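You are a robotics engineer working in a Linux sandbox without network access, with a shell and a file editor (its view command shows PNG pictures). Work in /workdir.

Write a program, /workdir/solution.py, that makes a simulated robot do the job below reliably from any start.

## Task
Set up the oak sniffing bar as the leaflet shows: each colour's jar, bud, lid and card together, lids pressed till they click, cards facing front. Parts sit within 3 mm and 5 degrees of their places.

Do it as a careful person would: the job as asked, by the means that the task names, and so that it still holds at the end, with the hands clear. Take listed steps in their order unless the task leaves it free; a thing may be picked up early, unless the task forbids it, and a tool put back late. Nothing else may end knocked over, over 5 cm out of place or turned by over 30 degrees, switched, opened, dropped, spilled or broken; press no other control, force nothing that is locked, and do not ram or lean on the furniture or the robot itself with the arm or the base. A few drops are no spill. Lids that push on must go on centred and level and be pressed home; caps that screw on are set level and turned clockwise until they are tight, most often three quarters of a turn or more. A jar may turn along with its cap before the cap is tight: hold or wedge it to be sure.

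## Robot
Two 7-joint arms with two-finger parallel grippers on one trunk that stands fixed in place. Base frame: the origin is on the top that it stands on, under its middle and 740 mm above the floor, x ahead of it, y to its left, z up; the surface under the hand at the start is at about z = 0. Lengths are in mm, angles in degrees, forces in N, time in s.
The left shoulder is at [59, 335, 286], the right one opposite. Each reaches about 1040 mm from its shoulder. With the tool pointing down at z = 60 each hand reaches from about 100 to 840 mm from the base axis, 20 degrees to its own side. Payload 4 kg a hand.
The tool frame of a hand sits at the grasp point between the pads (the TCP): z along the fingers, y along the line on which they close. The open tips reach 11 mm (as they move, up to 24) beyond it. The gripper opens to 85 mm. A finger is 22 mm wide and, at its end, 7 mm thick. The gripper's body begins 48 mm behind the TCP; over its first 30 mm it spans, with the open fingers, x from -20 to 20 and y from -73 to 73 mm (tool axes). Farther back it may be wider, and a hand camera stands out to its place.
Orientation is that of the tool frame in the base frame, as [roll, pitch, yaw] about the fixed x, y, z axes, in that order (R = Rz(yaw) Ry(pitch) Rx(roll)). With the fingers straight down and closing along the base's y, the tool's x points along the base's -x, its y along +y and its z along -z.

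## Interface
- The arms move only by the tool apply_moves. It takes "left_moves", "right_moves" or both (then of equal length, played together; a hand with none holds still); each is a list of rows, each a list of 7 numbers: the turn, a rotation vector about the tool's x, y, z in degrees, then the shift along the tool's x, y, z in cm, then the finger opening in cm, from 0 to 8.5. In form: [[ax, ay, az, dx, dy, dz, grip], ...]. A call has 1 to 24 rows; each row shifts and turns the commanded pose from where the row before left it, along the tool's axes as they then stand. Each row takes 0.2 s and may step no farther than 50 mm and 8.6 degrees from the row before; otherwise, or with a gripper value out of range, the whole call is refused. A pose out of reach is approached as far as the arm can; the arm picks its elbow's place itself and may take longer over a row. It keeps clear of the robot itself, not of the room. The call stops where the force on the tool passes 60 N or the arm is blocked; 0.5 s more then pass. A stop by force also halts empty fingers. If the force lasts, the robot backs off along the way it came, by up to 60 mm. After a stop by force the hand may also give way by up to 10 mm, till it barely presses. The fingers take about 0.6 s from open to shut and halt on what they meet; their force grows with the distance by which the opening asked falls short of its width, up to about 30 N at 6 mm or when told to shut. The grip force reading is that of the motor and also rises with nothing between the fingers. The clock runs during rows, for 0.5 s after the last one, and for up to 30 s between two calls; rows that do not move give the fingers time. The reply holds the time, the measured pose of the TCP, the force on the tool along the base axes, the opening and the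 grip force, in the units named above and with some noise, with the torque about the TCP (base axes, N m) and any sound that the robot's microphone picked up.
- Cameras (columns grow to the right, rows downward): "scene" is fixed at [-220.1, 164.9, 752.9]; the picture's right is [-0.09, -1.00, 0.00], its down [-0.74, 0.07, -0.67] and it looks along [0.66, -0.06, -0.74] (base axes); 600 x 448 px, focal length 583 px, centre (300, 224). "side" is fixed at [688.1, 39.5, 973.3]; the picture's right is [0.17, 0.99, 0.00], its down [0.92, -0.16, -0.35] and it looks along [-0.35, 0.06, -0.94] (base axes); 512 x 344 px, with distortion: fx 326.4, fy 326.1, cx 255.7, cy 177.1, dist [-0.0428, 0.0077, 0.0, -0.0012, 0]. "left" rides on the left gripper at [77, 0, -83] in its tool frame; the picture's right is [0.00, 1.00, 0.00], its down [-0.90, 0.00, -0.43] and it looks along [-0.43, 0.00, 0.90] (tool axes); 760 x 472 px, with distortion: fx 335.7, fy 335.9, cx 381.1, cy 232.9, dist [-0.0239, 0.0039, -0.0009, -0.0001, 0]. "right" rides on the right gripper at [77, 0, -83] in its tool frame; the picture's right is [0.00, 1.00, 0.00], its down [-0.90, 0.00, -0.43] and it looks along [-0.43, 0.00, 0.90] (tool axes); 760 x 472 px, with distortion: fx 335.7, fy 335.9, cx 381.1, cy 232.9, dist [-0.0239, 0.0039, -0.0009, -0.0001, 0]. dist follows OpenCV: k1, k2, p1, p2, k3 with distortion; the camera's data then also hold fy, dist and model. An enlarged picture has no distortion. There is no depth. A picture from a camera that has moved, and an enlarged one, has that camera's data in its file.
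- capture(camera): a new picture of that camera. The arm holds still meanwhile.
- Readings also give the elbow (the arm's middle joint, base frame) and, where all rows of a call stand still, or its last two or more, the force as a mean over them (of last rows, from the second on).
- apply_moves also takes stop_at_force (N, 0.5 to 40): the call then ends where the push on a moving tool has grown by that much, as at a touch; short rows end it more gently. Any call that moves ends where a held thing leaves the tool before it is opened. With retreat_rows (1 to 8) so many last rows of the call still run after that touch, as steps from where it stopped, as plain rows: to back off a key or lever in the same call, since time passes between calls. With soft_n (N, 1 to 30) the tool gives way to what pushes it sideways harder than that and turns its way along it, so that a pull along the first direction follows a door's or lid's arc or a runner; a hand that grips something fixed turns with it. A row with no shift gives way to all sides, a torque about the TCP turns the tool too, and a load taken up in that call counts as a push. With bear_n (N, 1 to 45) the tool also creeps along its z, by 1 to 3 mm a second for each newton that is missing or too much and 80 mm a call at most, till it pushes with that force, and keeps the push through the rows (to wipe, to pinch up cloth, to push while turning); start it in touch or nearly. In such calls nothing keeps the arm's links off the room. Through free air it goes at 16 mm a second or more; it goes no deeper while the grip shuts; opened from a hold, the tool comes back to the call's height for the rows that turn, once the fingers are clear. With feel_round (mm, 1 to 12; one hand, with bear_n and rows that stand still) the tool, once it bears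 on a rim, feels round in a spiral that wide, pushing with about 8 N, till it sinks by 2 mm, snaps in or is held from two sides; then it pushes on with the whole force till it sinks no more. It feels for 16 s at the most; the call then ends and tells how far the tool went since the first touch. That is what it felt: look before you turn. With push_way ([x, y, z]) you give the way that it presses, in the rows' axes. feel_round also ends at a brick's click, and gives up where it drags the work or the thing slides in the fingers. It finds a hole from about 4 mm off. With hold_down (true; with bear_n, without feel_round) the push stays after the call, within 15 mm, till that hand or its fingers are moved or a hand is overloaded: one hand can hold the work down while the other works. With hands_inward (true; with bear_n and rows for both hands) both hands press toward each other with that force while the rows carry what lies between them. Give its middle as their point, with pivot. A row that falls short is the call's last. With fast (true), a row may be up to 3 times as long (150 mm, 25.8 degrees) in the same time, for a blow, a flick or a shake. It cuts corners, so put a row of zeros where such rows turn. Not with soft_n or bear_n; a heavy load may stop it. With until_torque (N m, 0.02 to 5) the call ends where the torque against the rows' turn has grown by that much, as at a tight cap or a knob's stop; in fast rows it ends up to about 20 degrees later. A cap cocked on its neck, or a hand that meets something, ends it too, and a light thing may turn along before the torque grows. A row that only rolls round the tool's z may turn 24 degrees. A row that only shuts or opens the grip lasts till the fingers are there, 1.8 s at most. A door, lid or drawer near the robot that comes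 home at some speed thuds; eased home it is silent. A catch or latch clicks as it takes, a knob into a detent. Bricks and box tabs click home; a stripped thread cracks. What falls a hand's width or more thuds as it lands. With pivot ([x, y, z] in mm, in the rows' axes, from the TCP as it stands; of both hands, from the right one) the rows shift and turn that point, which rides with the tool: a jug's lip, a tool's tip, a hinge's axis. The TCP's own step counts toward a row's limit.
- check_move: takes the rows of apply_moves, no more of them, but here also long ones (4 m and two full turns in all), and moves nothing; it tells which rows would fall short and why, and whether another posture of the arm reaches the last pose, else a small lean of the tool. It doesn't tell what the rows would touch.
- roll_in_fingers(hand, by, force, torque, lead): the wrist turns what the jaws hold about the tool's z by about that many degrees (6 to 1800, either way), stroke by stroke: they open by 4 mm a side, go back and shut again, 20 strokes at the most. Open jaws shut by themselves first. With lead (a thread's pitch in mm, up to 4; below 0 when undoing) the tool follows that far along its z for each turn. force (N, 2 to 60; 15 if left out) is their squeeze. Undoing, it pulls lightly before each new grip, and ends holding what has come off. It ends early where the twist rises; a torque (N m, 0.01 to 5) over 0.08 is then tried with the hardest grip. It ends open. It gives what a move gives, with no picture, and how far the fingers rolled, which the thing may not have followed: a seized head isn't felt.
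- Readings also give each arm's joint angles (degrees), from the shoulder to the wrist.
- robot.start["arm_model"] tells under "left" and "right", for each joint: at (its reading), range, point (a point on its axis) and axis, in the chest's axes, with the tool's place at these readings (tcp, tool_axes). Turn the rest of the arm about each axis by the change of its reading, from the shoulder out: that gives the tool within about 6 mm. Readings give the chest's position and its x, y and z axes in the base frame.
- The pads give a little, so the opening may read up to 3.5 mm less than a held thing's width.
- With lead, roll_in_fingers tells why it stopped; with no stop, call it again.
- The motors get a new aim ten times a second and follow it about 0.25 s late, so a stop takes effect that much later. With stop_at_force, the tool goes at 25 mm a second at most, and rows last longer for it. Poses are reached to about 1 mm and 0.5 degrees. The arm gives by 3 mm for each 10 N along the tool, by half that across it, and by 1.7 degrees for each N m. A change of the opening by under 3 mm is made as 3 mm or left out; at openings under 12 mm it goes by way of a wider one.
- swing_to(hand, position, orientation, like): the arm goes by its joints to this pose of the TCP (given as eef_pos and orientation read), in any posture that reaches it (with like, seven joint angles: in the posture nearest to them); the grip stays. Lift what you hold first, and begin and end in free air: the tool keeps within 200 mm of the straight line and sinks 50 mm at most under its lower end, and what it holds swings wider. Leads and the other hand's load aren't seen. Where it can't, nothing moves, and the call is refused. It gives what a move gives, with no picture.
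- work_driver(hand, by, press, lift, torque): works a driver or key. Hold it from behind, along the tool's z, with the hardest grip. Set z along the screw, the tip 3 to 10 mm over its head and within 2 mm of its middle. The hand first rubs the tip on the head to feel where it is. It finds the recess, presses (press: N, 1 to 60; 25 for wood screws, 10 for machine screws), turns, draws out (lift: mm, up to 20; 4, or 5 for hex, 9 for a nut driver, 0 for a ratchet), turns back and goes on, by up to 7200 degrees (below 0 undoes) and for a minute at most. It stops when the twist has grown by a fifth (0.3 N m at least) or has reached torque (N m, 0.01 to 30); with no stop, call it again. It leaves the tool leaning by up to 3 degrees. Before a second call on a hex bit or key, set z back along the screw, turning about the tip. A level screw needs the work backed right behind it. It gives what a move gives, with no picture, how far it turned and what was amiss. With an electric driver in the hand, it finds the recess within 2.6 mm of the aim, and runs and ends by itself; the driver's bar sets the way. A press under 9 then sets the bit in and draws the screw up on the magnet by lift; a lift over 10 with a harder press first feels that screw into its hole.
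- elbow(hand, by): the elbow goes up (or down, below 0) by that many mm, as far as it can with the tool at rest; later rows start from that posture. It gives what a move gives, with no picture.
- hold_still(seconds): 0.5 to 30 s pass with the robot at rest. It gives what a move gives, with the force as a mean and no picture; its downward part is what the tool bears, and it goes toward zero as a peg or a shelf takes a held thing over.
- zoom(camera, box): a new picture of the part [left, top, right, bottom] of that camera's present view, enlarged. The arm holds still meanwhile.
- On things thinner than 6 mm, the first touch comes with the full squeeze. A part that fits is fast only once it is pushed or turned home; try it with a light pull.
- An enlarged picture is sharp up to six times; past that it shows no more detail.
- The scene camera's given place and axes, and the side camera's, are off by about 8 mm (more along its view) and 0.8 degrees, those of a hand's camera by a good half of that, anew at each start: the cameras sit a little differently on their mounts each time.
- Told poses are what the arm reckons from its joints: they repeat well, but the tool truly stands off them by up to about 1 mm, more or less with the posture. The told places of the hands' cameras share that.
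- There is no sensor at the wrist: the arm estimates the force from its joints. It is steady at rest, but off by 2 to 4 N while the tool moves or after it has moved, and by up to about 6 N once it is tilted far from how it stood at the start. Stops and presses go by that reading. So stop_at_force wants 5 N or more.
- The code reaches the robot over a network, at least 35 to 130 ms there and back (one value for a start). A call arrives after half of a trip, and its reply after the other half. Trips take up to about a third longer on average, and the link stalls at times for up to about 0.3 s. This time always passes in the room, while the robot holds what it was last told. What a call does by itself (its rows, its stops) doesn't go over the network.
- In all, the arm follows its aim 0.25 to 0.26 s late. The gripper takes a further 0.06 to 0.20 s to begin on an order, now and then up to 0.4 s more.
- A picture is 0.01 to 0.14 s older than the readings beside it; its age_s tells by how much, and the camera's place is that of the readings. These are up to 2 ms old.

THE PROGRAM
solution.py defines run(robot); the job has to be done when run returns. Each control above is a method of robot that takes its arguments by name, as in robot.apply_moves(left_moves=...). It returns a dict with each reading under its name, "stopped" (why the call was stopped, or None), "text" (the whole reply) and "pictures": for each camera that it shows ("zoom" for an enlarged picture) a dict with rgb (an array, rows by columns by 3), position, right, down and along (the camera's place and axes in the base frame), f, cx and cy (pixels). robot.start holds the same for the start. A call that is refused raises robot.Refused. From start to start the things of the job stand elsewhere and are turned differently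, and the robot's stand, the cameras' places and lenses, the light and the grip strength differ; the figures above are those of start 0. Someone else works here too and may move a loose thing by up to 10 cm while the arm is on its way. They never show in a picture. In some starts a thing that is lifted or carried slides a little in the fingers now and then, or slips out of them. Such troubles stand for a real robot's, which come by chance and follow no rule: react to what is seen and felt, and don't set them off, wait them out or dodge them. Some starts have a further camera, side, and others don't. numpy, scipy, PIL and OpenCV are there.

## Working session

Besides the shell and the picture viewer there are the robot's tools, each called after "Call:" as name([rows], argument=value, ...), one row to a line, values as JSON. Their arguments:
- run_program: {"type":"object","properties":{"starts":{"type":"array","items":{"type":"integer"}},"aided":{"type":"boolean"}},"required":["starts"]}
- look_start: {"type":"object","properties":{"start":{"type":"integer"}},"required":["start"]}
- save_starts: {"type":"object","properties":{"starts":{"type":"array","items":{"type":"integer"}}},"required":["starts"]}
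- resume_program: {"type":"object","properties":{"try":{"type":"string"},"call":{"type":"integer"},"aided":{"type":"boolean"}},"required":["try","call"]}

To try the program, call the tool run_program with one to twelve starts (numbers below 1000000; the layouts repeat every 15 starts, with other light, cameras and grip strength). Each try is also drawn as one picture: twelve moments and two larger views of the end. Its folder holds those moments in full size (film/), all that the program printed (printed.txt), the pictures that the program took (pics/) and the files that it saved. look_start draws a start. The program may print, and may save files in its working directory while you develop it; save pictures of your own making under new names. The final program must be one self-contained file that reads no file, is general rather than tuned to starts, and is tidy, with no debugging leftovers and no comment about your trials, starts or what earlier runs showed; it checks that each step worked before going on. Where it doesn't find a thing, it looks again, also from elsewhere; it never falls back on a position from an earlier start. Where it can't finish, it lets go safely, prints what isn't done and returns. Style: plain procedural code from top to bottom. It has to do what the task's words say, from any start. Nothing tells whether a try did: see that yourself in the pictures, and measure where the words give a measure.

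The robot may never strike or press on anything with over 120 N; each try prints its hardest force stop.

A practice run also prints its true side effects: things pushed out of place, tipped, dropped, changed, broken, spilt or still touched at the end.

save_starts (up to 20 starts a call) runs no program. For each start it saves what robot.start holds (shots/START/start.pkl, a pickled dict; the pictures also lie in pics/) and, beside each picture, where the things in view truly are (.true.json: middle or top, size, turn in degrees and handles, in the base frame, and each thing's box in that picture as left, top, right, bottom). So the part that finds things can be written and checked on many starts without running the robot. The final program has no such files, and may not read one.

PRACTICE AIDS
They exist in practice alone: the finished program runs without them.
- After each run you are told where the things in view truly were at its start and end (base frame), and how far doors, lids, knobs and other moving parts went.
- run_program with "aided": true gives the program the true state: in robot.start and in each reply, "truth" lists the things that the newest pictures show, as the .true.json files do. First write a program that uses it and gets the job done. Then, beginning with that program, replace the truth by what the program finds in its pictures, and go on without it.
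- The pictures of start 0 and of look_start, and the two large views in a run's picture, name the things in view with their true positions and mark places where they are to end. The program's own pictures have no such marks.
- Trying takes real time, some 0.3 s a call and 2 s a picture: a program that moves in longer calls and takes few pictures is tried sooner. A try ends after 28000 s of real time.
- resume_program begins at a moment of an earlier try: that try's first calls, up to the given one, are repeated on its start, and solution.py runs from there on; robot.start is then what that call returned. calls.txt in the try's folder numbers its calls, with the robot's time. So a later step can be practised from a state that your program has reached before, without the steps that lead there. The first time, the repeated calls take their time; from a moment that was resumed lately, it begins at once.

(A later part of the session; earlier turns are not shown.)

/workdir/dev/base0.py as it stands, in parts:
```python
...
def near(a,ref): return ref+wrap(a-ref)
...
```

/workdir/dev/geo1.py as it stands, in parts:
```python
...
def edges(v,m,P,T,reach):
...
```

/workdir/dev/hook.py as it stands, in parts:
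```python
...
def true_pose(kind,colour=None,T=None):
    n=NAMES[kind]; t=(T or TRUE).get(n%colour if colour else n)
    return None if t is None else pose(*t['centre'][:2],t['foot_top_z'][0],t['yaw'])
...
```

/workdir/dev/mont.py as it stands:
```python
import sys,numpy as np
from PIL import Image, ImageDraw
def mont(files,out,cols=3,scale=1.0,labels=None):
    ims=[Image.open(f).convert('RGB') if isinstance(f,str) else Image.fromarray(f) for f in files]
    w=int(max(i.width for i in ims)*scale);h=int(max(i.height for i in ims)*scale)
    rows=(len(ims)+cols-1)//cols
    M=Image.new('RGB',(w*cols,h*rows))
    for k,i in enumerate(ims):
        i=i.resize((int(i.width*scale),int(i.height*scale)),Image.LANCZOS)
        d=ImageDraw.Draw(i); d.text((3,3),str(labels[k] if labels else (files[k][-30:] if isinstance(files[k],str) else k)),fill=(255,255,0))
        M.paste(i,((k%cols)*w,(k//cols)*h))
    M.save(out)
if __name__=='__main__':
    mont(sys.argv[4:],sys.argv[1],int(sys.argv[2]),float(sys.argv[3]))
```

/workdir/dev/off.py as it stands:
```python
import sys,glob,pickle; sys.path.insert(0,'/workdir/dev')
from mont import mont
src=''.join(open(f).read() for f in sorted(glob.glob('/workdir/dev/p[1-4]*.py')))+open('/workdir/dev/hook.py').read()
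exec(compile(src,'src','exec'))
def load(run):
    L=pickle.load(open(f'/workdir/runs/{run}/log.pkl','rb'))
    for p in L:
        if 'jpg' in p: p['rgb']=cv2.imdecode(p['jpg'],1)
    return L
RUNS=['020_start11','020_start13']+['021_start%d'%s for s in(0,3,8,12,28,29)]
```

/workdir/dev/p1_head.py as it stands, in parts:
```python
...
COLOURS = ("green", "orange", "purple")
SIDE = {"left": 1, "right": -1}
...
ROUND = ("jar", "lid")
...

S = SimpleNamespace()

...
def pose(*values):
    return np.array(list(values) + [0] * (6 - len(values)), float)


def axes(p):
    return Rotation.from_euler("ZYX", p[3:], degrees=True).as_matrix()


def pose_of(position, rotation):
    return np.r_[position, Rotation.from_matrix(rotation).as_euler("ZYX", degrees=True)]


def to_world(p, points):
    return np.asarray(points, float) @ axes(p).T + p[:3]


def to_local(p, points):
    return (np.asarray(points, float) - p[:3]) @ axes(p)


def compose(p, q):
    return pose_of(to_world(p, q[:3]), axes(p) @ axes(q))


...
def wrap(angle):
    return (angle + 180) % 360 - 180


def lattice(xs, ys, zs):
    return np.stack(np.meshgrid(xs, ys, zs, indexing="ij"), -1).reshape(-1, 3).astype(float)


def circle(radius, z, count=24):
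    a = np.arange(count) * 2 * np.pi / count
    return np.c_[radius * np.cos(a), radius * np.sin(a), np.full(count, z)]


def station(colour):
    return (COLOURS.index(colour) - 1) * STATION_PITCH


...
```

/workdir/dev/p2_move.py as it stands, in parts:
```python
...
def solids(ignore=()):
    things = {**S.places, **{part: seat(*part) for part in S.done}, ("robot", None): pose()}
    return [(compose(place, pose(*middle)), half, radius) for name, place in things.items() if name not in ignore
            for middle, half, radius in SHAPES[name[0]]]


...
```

View /workdir/dev/m1.png

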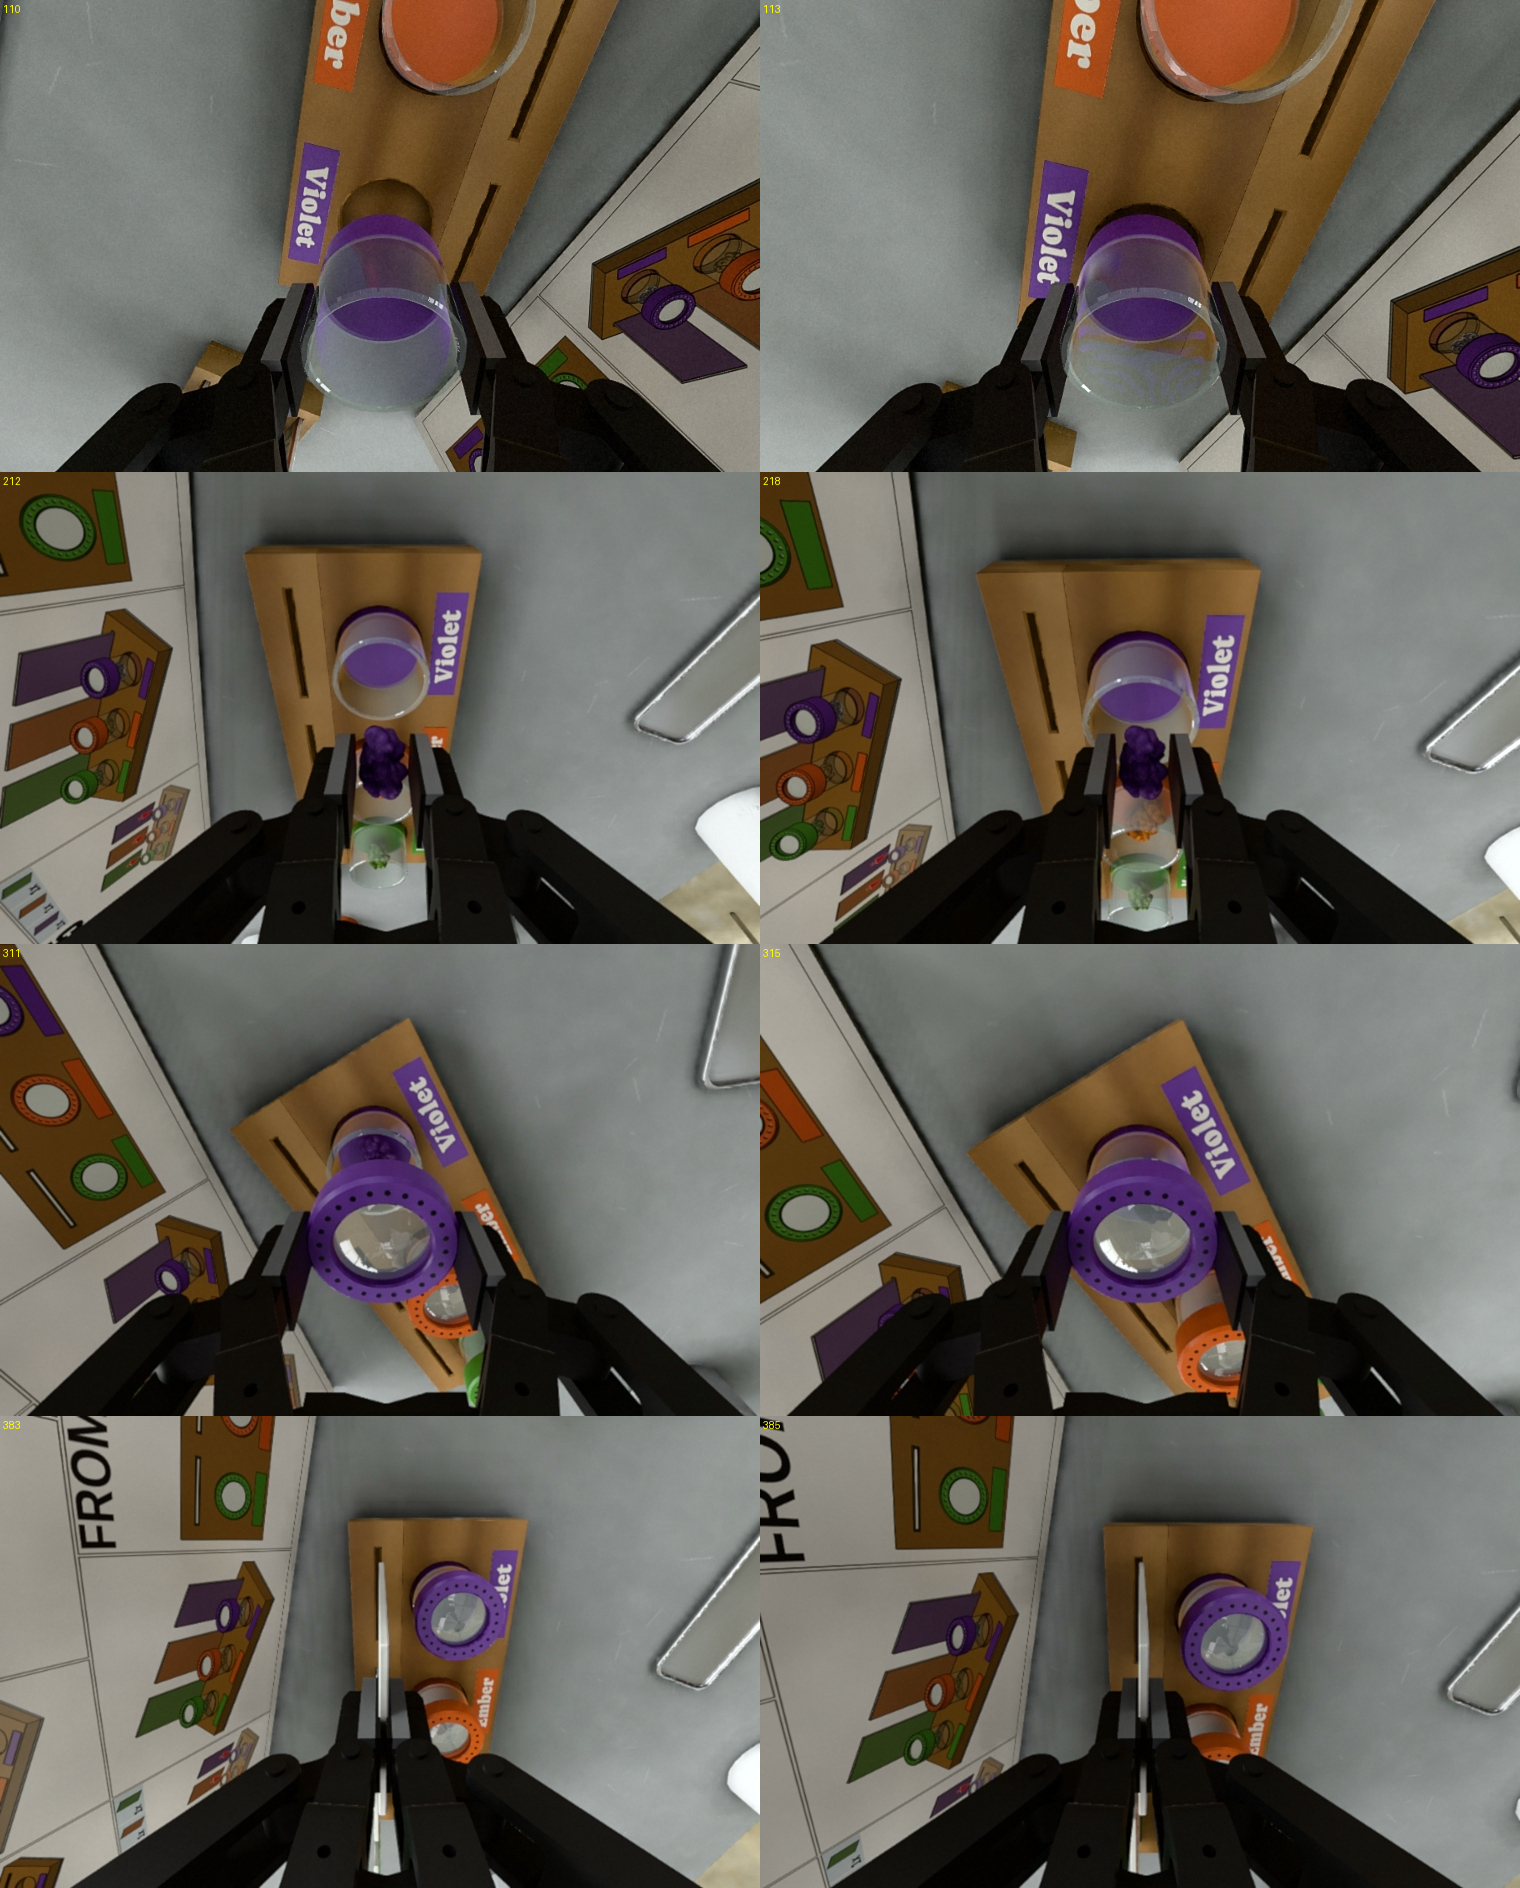

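```bash
cd /workdir && cat > dev/p3a_view.py <<'E'
# ---------------------------------------------------------------- pictures

def ramp(values, low, high):
    return np.clip((values - low) / (high - low), 0, 1)


def balanced(rgb):
    """The picture divided by the colour of its grey surfaces."""
    for limit in (0.3, 0.15, 0.1):
        few = rgb[::4, ::4].reshape(-1, 3)
        value = few.max(1)
        grey = (np.ptp(few, axis=1) < limit * value) & (value > 0.4 * np.percentile(value, 90))
        if grey.any():
            rgb = rgb / np.median(few[grey], axis=0)
    return rgb


def tint_maps(rgb):
    """How much each pixel looks like each of the tints."""
    hue, saturation, value = cv2.split(cv2.cvtColor(cv2.GaussianBlur(rgb, (0, 0), 0.8), cv2.COLOR_RGB2HSV))
    return np.dstack([ramp(np.abs(wrap(hue - middle)), half + 2, half - 2) * ramp(saturation, least - 0.08, least + 0.08)
                      * ramp(value, 0.08, 0.16) for middle, half, least, _ in TINTS.values()])


def view_of(picture, hand):
    """A picture without distortion, with its camera as it was told."""
    lens = np.array([[picture["f"], 0, picture["cx"] - 0.5], [0, picture.get("fy", picture["f"]), picture["cy"] - 0.5],
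                     [0, 0, 1]])
    rgb = picture["rgb"]
    if "dist" in picture:
        rgb = cv2.undistort(rgb, lens, np.array(picture["dist"]))
    rgb = balanced(rgb.astype(np.float32))
    told = pose_of(picture["position"], np.array([picture["right"], picture["down"], picture["along"]]).T)
    return SimpleNamespace(rgb=rgb, tints=tint_maps(rgb), lens=lens, told=told, hand=hand)


def camera(view):
    return compose(view.told, S.mount[view.hand])


def pixels(view, local):
    """Where points of the camera's frame lie in the picture."""
    return local[..., :2] / np.maximum(local[..., 2:], 1) * view.lens[[0, 1], [0, 1]] + view.lens[:2, 2]


def project(view, points):
    return pixels(view, to_local(camera(view), points))


E
python - <<'E'
s=open('/workdir/dev/p1_head.py').read()
s=s.replace('S = SimpleNamespace()','''# Tints: middle hue, half the range of hues, least saturation, and the mix of red, green and blue that marks its edges.
TINTS = {
    "green": (105, 38, 0.25, (-1, 1.3, -0.3)),
    "orange": (12, 14, 0.45, (1, -1, 0)),
    "purple": (268, 28, 0.25, (0.2, -1.2, 1)),
    "oak": (33, 8, 0.42, (1, 0, -1)),
    "amber": (26, 14, 0.6, (1, 0, -1)),
}

S = SimpleNamespace()''')
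open('/workdir/dev/p1_head.py','w').write(s)
E
cat >> dev/off.py <<'E'
RUNS2=['022_start1','022_start2']+['029_start%d'%s for s in(4,5,9,10,16,17)]
S.mount={h:pose() for h in SIDE}
def vw(p): return view_of(p,p['cam'])
def u8(v): return np.clip(v.rgb*150,0,255).astype(np.uint8)
E
cat > /tmp/a.py <<'E'
exec(open('dev/off.py').read())
ims=[];rs=[]
for run in ['021_start3','021_start0','029_start10','029_start4']:
    L=load(run); P=true_pose('leaflet',None,L[-1]['truth'])
    A=[p for p in L if p['tag']=='survey']; p=[q for q in A if abs(q['hand'][3])<5 and q['cam']==('left' if run!='021_start0' else 'right')][0]
    v=vw(p); t=v.tints
    ims+=[u8(v),np.clip(t[...,0:1]*[0,200,0]+t[...,1:2]*[255,60,0]+t[...,2:3]*[150,0,255]+t[...,3:4]*[120,120,120]+t[...,4:5]*[0,100,100],0,255).astype(np.uint8)]
    a,b=np.meshgrid(np.arange(-230,230,.65),np.arange(320,-20,-.65)); W=to_world(P,np.dstack([a,-96.5+b*np.sin(np.radians(27)),b*np.cos(np.radians(27))]))
    uv=project(v,W).astype(np.float32); r=cv2.remap(u8(v),uv[...,0],uv[...,1],cv2.INTER_CUBIC)
    for x in range(-200,201,50): cv2.line(r,(int((x+230)/.65),0),(int((x+230)/.65),999),(0,255,255) if x else (255,0,0),1)
    for y in range(0,301,50): cv2.line(r,(0,int((320-y)/.65)),(999,int((320-y)/.65)),(0,255,255),1)
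    rs.append(r)
mont(ims,'dev/m1.png',4,.6); mont(rs,'dev/m2.png',2,1)
E
python /tmp/a.py
```

```text
(no output)
```

View /workdir/dev/m1.png

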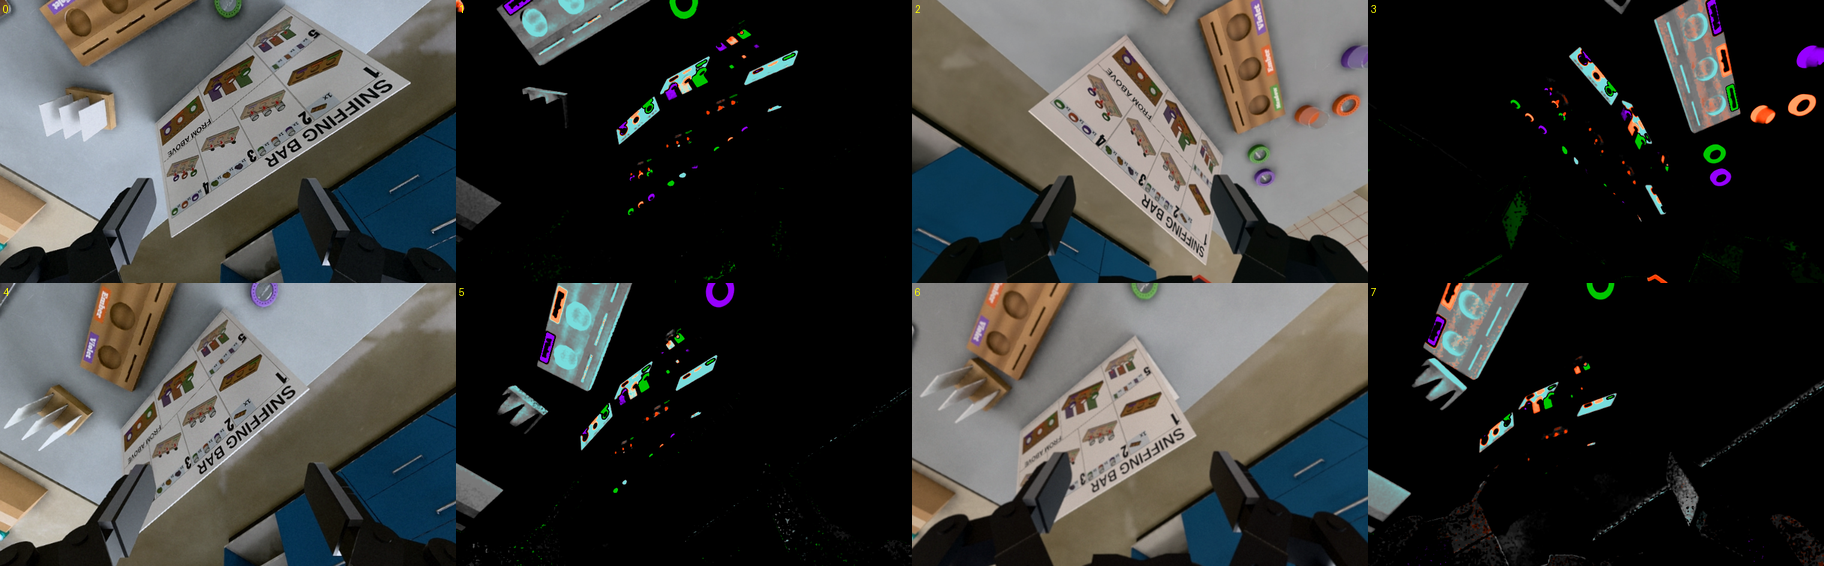

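View /workdir/dev/m2.png

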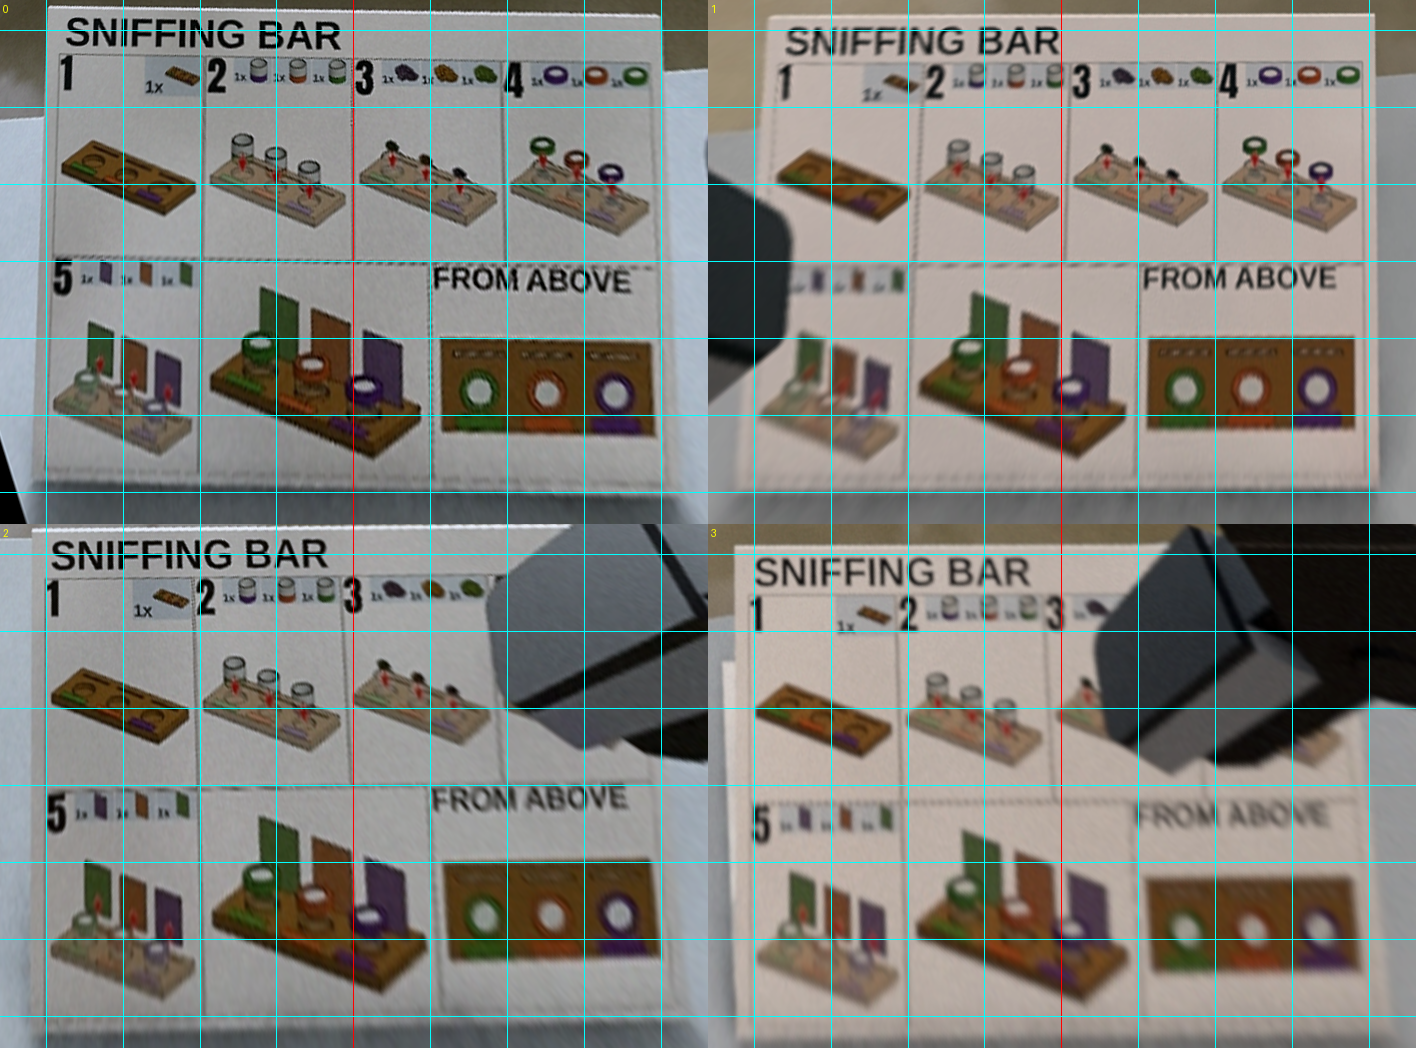

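```bash
cd /workdir && cat > dev/p3b_find.py <<'E'
# ---------------------------------------------------------------- finding things

def frame(x, y, z, half_x, half_y, step):
    """Points round a level rectangle."""
    xs, ys = (np.linspace(-half, half, int(2 * half / step) + 2) for half in (half_x, half_y))
    return np.vstack([lattice(xs, (-half_y, half_y), [z]), lattice((-half_x, half_x), ys[1:-1], [z])]) + (x, y, 0)


def on_leaflet(points):
    """Points of the leaflet's sloping face, from their places across and up the sheet."""
    return to_world(pose(0, -96.5, 0, 0, 0, 63), points)


def pattern(kind, colour):
    """Groups of points on and round a thing, each with a tint that speaks for it or against it, and a weight."""
    if kind == "bar":
        return [(frame(station(c), -49, 27, 31, 6.5, 14), c, 0.17) for c in COLOURS] + [
            (lattice(np.linspace(-143, 143, 7), (-30, 12, 55), [26]), "oak", 0.5), (frame(0, 0, 13, 170, 82, 50), "oak", -0.5)]
    if kind == "leaflet":
        drawings = np.linspace((-178, 206, 0), (-114, 192, 0), 6), np.linspace((-75, 68, 0), (25, 38, 0), 6)
        paper = lattice(np.linspace(-190, 190, 9), (18, 150), [0]), lattice((-105, 200), (50, 90), [0])
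        return [(on_leaflet(frame(126, 68, 0, 62, 21, 21)), "amber", 0.4), (on_leaflet(np.vstack(drawings)), "amber", 0.4),
                (on_leaflet(lattice((-52, -42), (108, 120), [0])), "green", 0.1),
                (on_leaflet(lattice((14, 26), (80, 92), [0])), "purple", 0.1), (on_leaflet(np.vstack(paper)), "oak", -1)]
    if kind == "holder":
        return [(frame(0, 0, 26, 42, 46, 15), "oak", 1), (frame(0, 0, 13, 64, 68, 20), "oak", -1)]
    if kind == "jar":
        return [(np.vstack([circle(6, 12, 4), circle(20, 12, 12)]), colour, 1), (circle(38, 14), colour, -1)]
    if kind == "lid":
        return [(np.vstack([circle(19, 14, 12), circle(25.5, 14, 12)]), colour, 1),
                (circle(6, 13, 6), colour, -0.5), (circle(35, 9), colour, -0.7)]
    if kind == "bud":
        tint = "amber" if colour == "orange" else colour
        inner, outer = circle(1, 10, 16) * (13.5, 8, 1), circle(1, 10, 24) * (20, 14, 1)
        return [(np.vstack([inner * (0.4, 0.4, 1), inner]), tint, 1), (outer, tint, -0.6),
                (circle(27, 10), tint, -0.4), (circle(30, 10), "oak", -0.3)]
    return [(lattice(np.linspace(-32, 32, 9), [-1.4], (90, 112)), colour, 0.6),
            (lattice((-32.5, 32.5), [-1.4], np.linspace(70, 110, 5)), colour, 0.4),
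            (lattice(np.linspace(-32, 32, 9), [-1.4], [122]), colour, -0.6),
            (lattice((-39, 39), [-1.4], np.linspace(70, 110, 5)), colour, -0.6)]


def unhidden(view, ignore):
    """The view's tints, blank where other known things lie."""
    tints = view.tints.copy()
    for middle, half, radius in solids(ignore):
        corners = lattice(*[(-h, h) for h in half])[:, None] + circle(radius + 3, 0, 8)
        outline = project(view, to_world(middle, corners.reshape(-1, 3))).clip(-9000, 9000).astype(np.int32)
        blank = cv2.fillConvexPoly(np.zeros(tints.shape[:2], np.uint8), cv2.convexHull(outline), 1)
        tints[blank > 0] = 0
    return tints


def scores(view, tints, groups, places):
    """How well each of many level places [x, y, z, yaw] agrees with the view; 1 is the best."""
    eye, total = camera(view), 0
    cos, sin = np.cos(np.radians(places[:, 3:])), np.sin(np.radians(places[:, 3:]))
    for points, tint, weight in groups:
        x, y, z = points.T
        world = np.dstack([x * cos - y * sin, x * sin + y * cos, z + 0 * cos]) + places[:, None, :3]
        uv = pixels(view, to_local(eye, world)).astype(np.float32)
        total = total + weight * cv2.remap(tints[..., list(TINTS).index(tint)], uv, None, cv2.INTER_LINEAR).mean(1)
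    return total


def locate(view, kind, colour, z, ignore, near=None):
    """The best score for a thing in the view, and its pose there."""
    groups, tints, eye = pattern(kind, colour), unhidden(view, ignore), camera(view)
    step, turns = SEARCH[kind]
    guesses = []
    for points, tint, _ in groups[:3 if kind == "bar" else 1]:
        rows, columns = np.nonzero(tints[::2, ::2, list(TINTS).index(tint)] > 0.5)
        rays = np.c_[2 * columns, 2 * rows, np.ones(len(rows))] @ np.linalg.inv(view.lens).T @ axes(eye).T
        spots = eye[:3] + rays * (z + points[0, 2] - eye[2]) / np.minimum(rays[:, 2:], -0.01)
        spots = np.unique(np.round(spots[:, :2] / step), axis=0) * step
        for yaw in turns:
            middles = spots - to_world(pose(0, 0, 0, yaw), points[0])[:2]
            guesses.append(np.c_[middles, np.tile((z, yaw), (len(middles), 1))])
    places = np.vstack(guesses)
    centre, reach = ((300, 0), 750) if near is None else (near[:2], 130)
    places = places[np.linalg.norm(places[:, :2] - centre, axis=1) < reach]
    if kind == "card":
        bearing = np.degrees(np.arctan2(eye[1] - places[:, 1], eye[0] - places[:, 0]))
        places = places[np.abs(wrap(bearing - places[:, 3] + 90)) < 70]
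    if not len(places):
        return 0, None
    moves = lattice(*[(-1, 0, 1)] * 3) @ [[step, 0, 0, 0], [0, step, 0, 0], [0, 0, 0, turns.step * (len(turns) > 1)]]
    for shrink in (2, 3, 5, 8, 14, 0):
        values = np.concatenate([scores(view, tints, groups, part) for part in np.array_split(places, len(places) // 9000 + 1)])
        places = places[np.argsort(-values)[:40]]
        if shrink:
            places = np.unique((places[:, None] + moves / shrink).reshape(-1, 4), axis=0)
    return values.max(), pose(*places[0])


E
python - <<'E'
s=open('/workdir/dev/p1_head.py').read()
s=s.replace('S = SimpleNamespace()','''# The grid and the turns on which the search for a thing begins.
SEARCH = {"bar": (9, range(0, 360, 6)), "leaflet": (12, range(0, 360, 6)), "holder": (8, range(0, 360, 12)),
          "jar": (5, range(1)), "lid": (4, range(1)), "bud": (3, range(0, 180, 20)), "card": (4, range(0, 360, 6))}

S = SimpleNamespace()''')
open('/workdir/dev/p1_head.py','w').write(s)
E
cat > /tmp/a.py <<'E'
exec(open('dev/off.py').read())
import time
for run in (RUNS+RUNS2)[int(sys.argv[1])::2]:
    L=load(run); n=[i for i,p in enumerate(L) if p['tag']!='survey'][0]; T=L[n+6]['truth']
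    V=[vw(p) for p in L[:n] if abs(abs(p['hand'][3])-90)>5]
    S.places={}; S.done=set(); out=[]; t0=time.time()
    for part in [(k,None) for k in('bar','leaflet','holder')]+[(k,c) for k in('lid','jar','bud') for c in COLOURS]:
        R=[locate(v,*part,4*(part[0]=='bud'),[part]) for v in V]; t=true_pose(*part,T)
        s,P=max(R,key=lambda r:r[0]); S.places[part]=P
        bad=max([r[0] for r in R if r[1] is not None and np.linalg.norm((r[1]-t)[:2])>25]+[0])
        dy=wrap(P[3]-t[3]); dy={'holder':wrap(4*dy)/4,'bud':wrap(2*dy)/2,'jar':0,'lid':0}.get(part[0],dy)
        out.append('%s%s %2d/%2d %d%s'%(part[0][:2],(part[1] or ' ')[0],s*100,bad*100,np.linalg.norm((P-t)[:2]),',%d'%dy if part[0] not in ROUND else ''))
    print(run[4:],'%.0fs'%(time.time()-t0),' | '.join(out))
E
(python /tmp/a.py 0 > /tmp/o0 2>&1 &  python /tmp/a.py 1 > /tmp/o1 2>&1; wait); cat /tmp/o0 /tmp/o1
```

```text
start11 2s ba  90/ 0 8,0 | le  83/25 4,2 | ho  81/46 4,1 | lig 100/ 0 3 | lio 100/33 2 | lip 100/25 1 | jag 85/43 6 | jao 90/51 6 | jap 76/60 2 | bug 99/66 7,-6 | buo 100/40 7,-9 | bup 100/16 7,0
start0 2s ba  94/ 0 4,0 | le  75/36 2,0 | ho  77/50 14,2 | lig 100/25 2 | lio 100/30 4 | lip 99/24 2 | jag 84/37 7 | jao 95/36 11 | jap 95/37 3 | bug 99/61 5,2 | buo 94/28 6,-2 | bup 98/52 5,-16
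start8 1s ba  92/ 0 4,0 | le  72/30 2,0 | ho  81/81 428,4 | lig 100/26 3 | lio 99/28 4 | lip 99/25 3 | jag 91/37 7 | jao 89/44 6 | jap 78/37 7 | bug 100/ 0 10,6 | buo 96/ 0 4,-1 | bup 98/ 0 10,-6
start28 2s ba  92/ 0 5,0 | le  73/32 7,0 | ho  82/82 423,31 | lig 100/30 6 | lio 99/26 8 | lip 100/28 6 | jag 85/67 10 | jao 90/62 13 | jap 80/53 6 | bug 93/60 5,12 | buo 99/65 4,3 | bup 100/50 5,2
start1 2s ba  72/ 0 2,0 | le  73/29 6,0 | ho  84/84 393,23 | lig 100/31 12 | lio 99/29 9 | lip 100/26 9 | jag 90/55 6 | jao 91/55 7 | jap 79/37 1 | bug 100/31 4,7 | buo 99/55 4,-1 | bup 99/63 4,0
start4 2s ba  80/ 0 6,0 | le  76/27 5,0 | ho  80/80 434,23 | lig 99/ 0 6 | lio 99/27 10 | lip 99/29 8 | jag 93/43 12 | jao 91/44 14 | jap 82/37 16 | bug 99/75 18,8 | buo 100/62 3,6 | bup 100/59 3,1
start9 2s ba  74/ 0 7,0 | le  68/23 0,-1 | ho  84/84 405,5 | lig 99/28 1 | lio 100/26 2 | lip 99/29 2 | jag 89/49 5 | jao 90/40 9 | jap 79/40 3 | bug 98/41 7,8 | buo 99/26 6,18 | bup 98/ 7 9,-6
start16 2s ba  72/ 0 5,0 | le  78/26 4,0 | ho  85/76 18,0 | lig 100/27 2 | lio 100/30 2 | lip 100/25 3 | jag 93/45 6 | jao 85/60 6 | jap 90/37 9 | bug 100/51 9,3 | buo 98/48 8,0 | bup 99/ 0 9,0
start13 2s ba  95/ 0 4,0 | le  73/33 8,0 | ho  75/75 428,31 | lig 100/29 7 | lio 100/27 8 | lip 100/28 8 | jag 89/67 2 | jao 92/66 3 | jap 85/61 4 | bug 99/69 4,8 | buo 99/70 4,9 | bup 99/36 3,-1
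start3 2s ba  96/38 3,0 | le  85/28 1,0 | ho  75/75 445,-40 | lig 100/ 0 2 | lio 100/11 3 | lip 99/29 2 | jag 86/43 6 | jao 91/20 9 | jap 77/40 5 | bug 99/13 7,5 | buo 99/18 2,3 | bup 100/19 2,2
start12 2s ba  83/ 0 5,0 | le  85/22 8,2 | ho  65/60 11,0 | lig 100/24 6 | lio 98/27 8 | lip 99/25 5 | jag 72/64 4 | jao 82/40 11 | jap 78/54 5 | bug 99/34 8,-1 | buo 99/ 9 8,-5 | bup 99/26 7,11
start29 2s ba  74/ 0 3,0 | le  81/27 6,0 | ho  79/67 8,-1 | lig 100/ 0 9 | lio 100/14 12 | lip 100/29 11 | jag 86/47 5 | jao 92/21 5 | jap 87/42 2 | bug 94/40 3,5 | buo 100/43 2,3 | bup 100/60 4,5
start2 2s ba  67/ 0 9,0 | le  77/26 8,1 | ho  73/28 18,-1 | lig 100/25 4 | lio 100/28 4 | lip 100/ 0 4 | jag 96/41 9 | jao 87/48 6 | jap 79/56 12 | bug 99/72 7,-15 | buo 97/66 6,-12 | bup 99/73 7,2
start5 2s ba  88/ 0 10,0 | le  77/27 8,1 | ho  77/77 409,7 | lig 100/31 3 | lio 100/31 2 | lip 100/16 3 | jag 95/47 13 | jao 91/43 13 | jap 77/23 10 | bug 96/ 0 12,3 | buo 99/60 7,-4 | bup 99/58 8,-5
start10 2s ba  71/ 0 8,1 | le  76/25 0,0 | ho  81/81 339,4 | lig 100/25 6 | lio 99/25 5 | lip 100/ 0 5 | jag 90/37 11 | jao 86/38 12 | jap 77/23 12 | bug 100/19 5,5 | buo 97/58 6,0 | bup 99/23 6,-5
start17 2s ba  70/ 0 2,0 | le  70/26 4,2 | ho  81/81 413,21 | lig 100/37 7 | lio 100/31 8 | lip 100/ 0 5 | jag 92/57 3 | jao 85/56 12 | jap 78/54 13 | bug 99/57 1,-7 | buo 99/54 2,-9 | bup 99/61 1,-1
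```

```bash
cd /workdir && cat > dev/sub.py <<'E'
def sub(f,a,b):
    f='/workdir/dev/'+f; s=open(f).read(); assert s.count(a)==1,(s.count(a),a); open(f,'w').write(s.replace(a,b))
E
cd dev && python - <<'E'
from sub import sub
s=open('p1_head.py').read(); a=s.index('# Tints:'); b=s.index('# The grid and')
s=s[:a]+'''# Tints: range of hue, range of saturation, least brightness, and the mix of red, green and blue that marks an edge.
TINTS = {
    "green": ((67, 143), (0.25, 2), 0.12, (-1, 1.3, -0.3)),
    "orange": ((-9, 26), (0.45, 2), 0.12, (1, -1, 0)),
    "purple": ((240, 296), (0.25, 2), 0.12, (0.2, -1.2, 1)),
    "oak": ((25, 41), (0.42, 2), 0.12, (1, 0, -1)),
    "amber": ((12, 40), (0.6, 2), 0.12, (1, 0, -1)),
    "grey": ((-9, 369), (-1, 0.15), 0.35, (0, 0, 1)),
}

'''+s[b:]
open('p1_head.py','w').write(s)
sub('p3a_view.py','''    return np.dstack([ramp(np.abs(wrap(hue - middle)), half + 2, half - 2) * ramp(saturation, least - 0.08, least + 0.08)
                      * ramp(value, 0.08, 0.16) for middle, half, least, _ in TINTS.values()])
''','''    return np.dstack([band(hue, *hues, 2) * band(saturation, *saturations, 0.07) * band(value, least, 99, 0.04)
                      for hues, saturations, least, _ in TINTS.values()])
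''')
sub('p3a_view.py','''def ramp(values, low, high):
    return np.clip((values - low) / (high - low), 0, 1)
''','''def band(values, low, high, blur):
    return np.clip(np.minimum(values - low, high - values) / (2 * blur) + 0.5, 0, 1)
''')
sub('p3b_find.py','''        return [(frame(0, 0, 26, 42, 46, 15), "oak", 1), (frame(0, 0, 13, 64, 68, 20), "oak", -1)]''',
'''        around = frame(0, 0, 13, 62, 66, 20)
        return [(frame(0, 0, 26, 42, 46, 15), "oak", 0.7), (around, "oak", -0.7), (around, "grey", 0.3)]''')
sub('p3b_find.py','''(circle(27, 10), tint, -0.4), (circle(30, 10), "oak", -0.3)]''','''(circle(27, 10), tint, -0.4), (circle(30, 10), "oak", -0.3)]''')
E
cd ..; sed -i 's/out.append(/if bad>.6: print("   false",part,[(r[1][:2].round(),round(r[0],2)) for r in R if r[0]==bad],t[:2])\n        out.append(/' /tmp/a.py
(python /tmp/a.py 0 > /tmp/o0 2>&1 &  python /tmp/a.py 1 > /tmp/o1 2>&1; wait); cat /tmp/o0 /tmp/o1 | sed 's/np.float32//; s/array//' | cut -c1-75
```

```text
   false ('jar', 'purple') [(([ 470., -359.]), (0.6))] [107. -86.]
   false ('bud', 'green') [(([279., 138.]), (0.67))] [ 479. -392.]
start11 2s ba  90/ 0 8,0 | le  83/25 4,2 | ho  75/38 1,0 | lig 100/ 0 3 | l
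   false ('bud', 'green') [(([414., 411.]), (0.61))] [125.  28.]
start0 2s ba  94/ 0 4,0 | le  75/37 2,0 | ho  79/27 13,2 | lig 100/25 3 | l
start8 2s ba  93/ 0 4,0 | le  72/30 2,0 | ho  69/38 6,0 | lig 100/25 4 | li
   false ('jar', 'orange') [(([ 732., -113.]), (0.63))] [154. 133.]
   false ('bud', 'green') [(([ 691., -205.]), (0.69))] [ 370. -366.]
   false ('bud', 'orange') [(([ 735., -158.]), (0.67))] [ 288. -317.]
start28 2s ba  92/ 0 5,0 | le  73/32 7,0 | ho  60/57 16,1 | lig 100/30 6 | 
   false ('bud', 'purple') [(([166., -99.]), (0.64))] [ 372. -371.]
start1 2s ba  72/ 0 2,0 | le  73/30 6,0 | ho  81/40 10,1 | lig 100/27 11 | 
   false ('bud', 'green') [(([ 73., 123.]), (0.76))] [ 453. -451.]
   false ('bud', 'orange') [(([201.,  95.]), (0.67))] [ 381. -388.]
start4 2s ba  80/ 0 6,0 | le  76/27 5,0 | ho  75/39 12,0 | lig 99/ 0 6 | li
   false ('holder', None) [(([ 773., -556.]), (0.63))] [ 559. -211.]
start9 2s ba  75/ 0 7,0 | le  69/26 0,-1 | ho  65/63 12,0 | lig 99/28 1 | l
   false ('jar', 'orange') [(([ 628., -248.]), (0.61))] [146.  86.]
start16 2s ba  72/ 0 5,0 | le  78/26 4,0 | ho  84/38 16,-1 | lig 100/27 3 |
   false ('jar', 'orange') [(([ 734., -120.]), (0.67))] [154. 133.]
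   false ('bud', 'green') [(([ 689., -223.]), (0.78))] [ 370. -366.]
   false ('bud', 'orange') [(([ 726., -117.]), (0.67))] [ 288. -317.]
start13 2s ba  96/ 0 4,0 | le  73/33 8,0 | ho  59/48 12,-3 | lig 100/29 6 |
start3 2s ba  96/38 3,0 | le  85/29 1,0 | ho  68/38 10,0 | lig 100/ 0 2 | l
   false ('jar', 'green') [(([ 540., -399.]), (0.66))] [ 79. -85.]
start12 2s ba  83/ 0 5,0 | le  86/22 8,2 | ho  71/30 9,-2 | lig 100/24 6 | 
   false ('bud', 'purple') [(([143.,  22.]), (0.61))] [ 406. -363.]
start29 2s ba  74/ 0 3,0 | le  81/27 6,0 | ho  82/46 8,-1 | lig 100/ 0 9 | 
   false ('bud', 'green') [(([211., 222.]), (0.72))] [ 490. -410.]
   false ('bud', 'orange') [(([ 89., 221.]), (0.69))] [ 477. -315.]
   false ('bud', 'purple') [(([288., 294.]), (0.74))] [ 483. -362.]
start2 2s ba  67/ 0 9,0 | le  77/26 8,1 | ho  77/37 13,0 | lig 100/25 3 | l
start5 2s ba  88/ 0 10,0 | le  77/27 8,1 | ho  75/41 18,0 | lig 100/31 3 | 
start10 2s ba  71/ 0 8,1 | le  76/25 1,0 | ho  77/45 8,0 | lig 100/25 6 | l
   false ('bud', 'purple') [(([ 65., -76.]), (0.61))] [ 483. -362.]
start17 2s ba  70/ 0 2,0 | le  70/26 4,2 | ho  70/36 2,-1 | lig 100/23 6 | 
```

```bash
cd /workdir && cat > /tmp/a.py <<'E'
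exec(open('dev/off.py').read())
ims=[];lab=[]
for run in ['029_start10','029_start4','029_start17']:
    L=load(run); i0=[i for i,p in enumerate(L) if p['tag']=='press'][-1]+1
    for p in L[i0+5:i0+10]: ims.append(p['rgb'][70:440,300:460]); lab.append('%s %d'%(p['tag'],p['n']))
mont(ims,'dev/m1.png',8,1.6,lab)
ims=[]
for run in RUNS2:
    L=load(run); i0=[i for i,p in enumerate(L) if p['load'] and p['load'][0]=='bud'][0]
    for p in (L[i0-2],L[i0-1],L[i0]): ims.append(p['rgb'][150:350,300:460])
mont(ims,'dev/m2.png',9,1.3)
E
python /tmp/a.py
```

```text
(no output)
```

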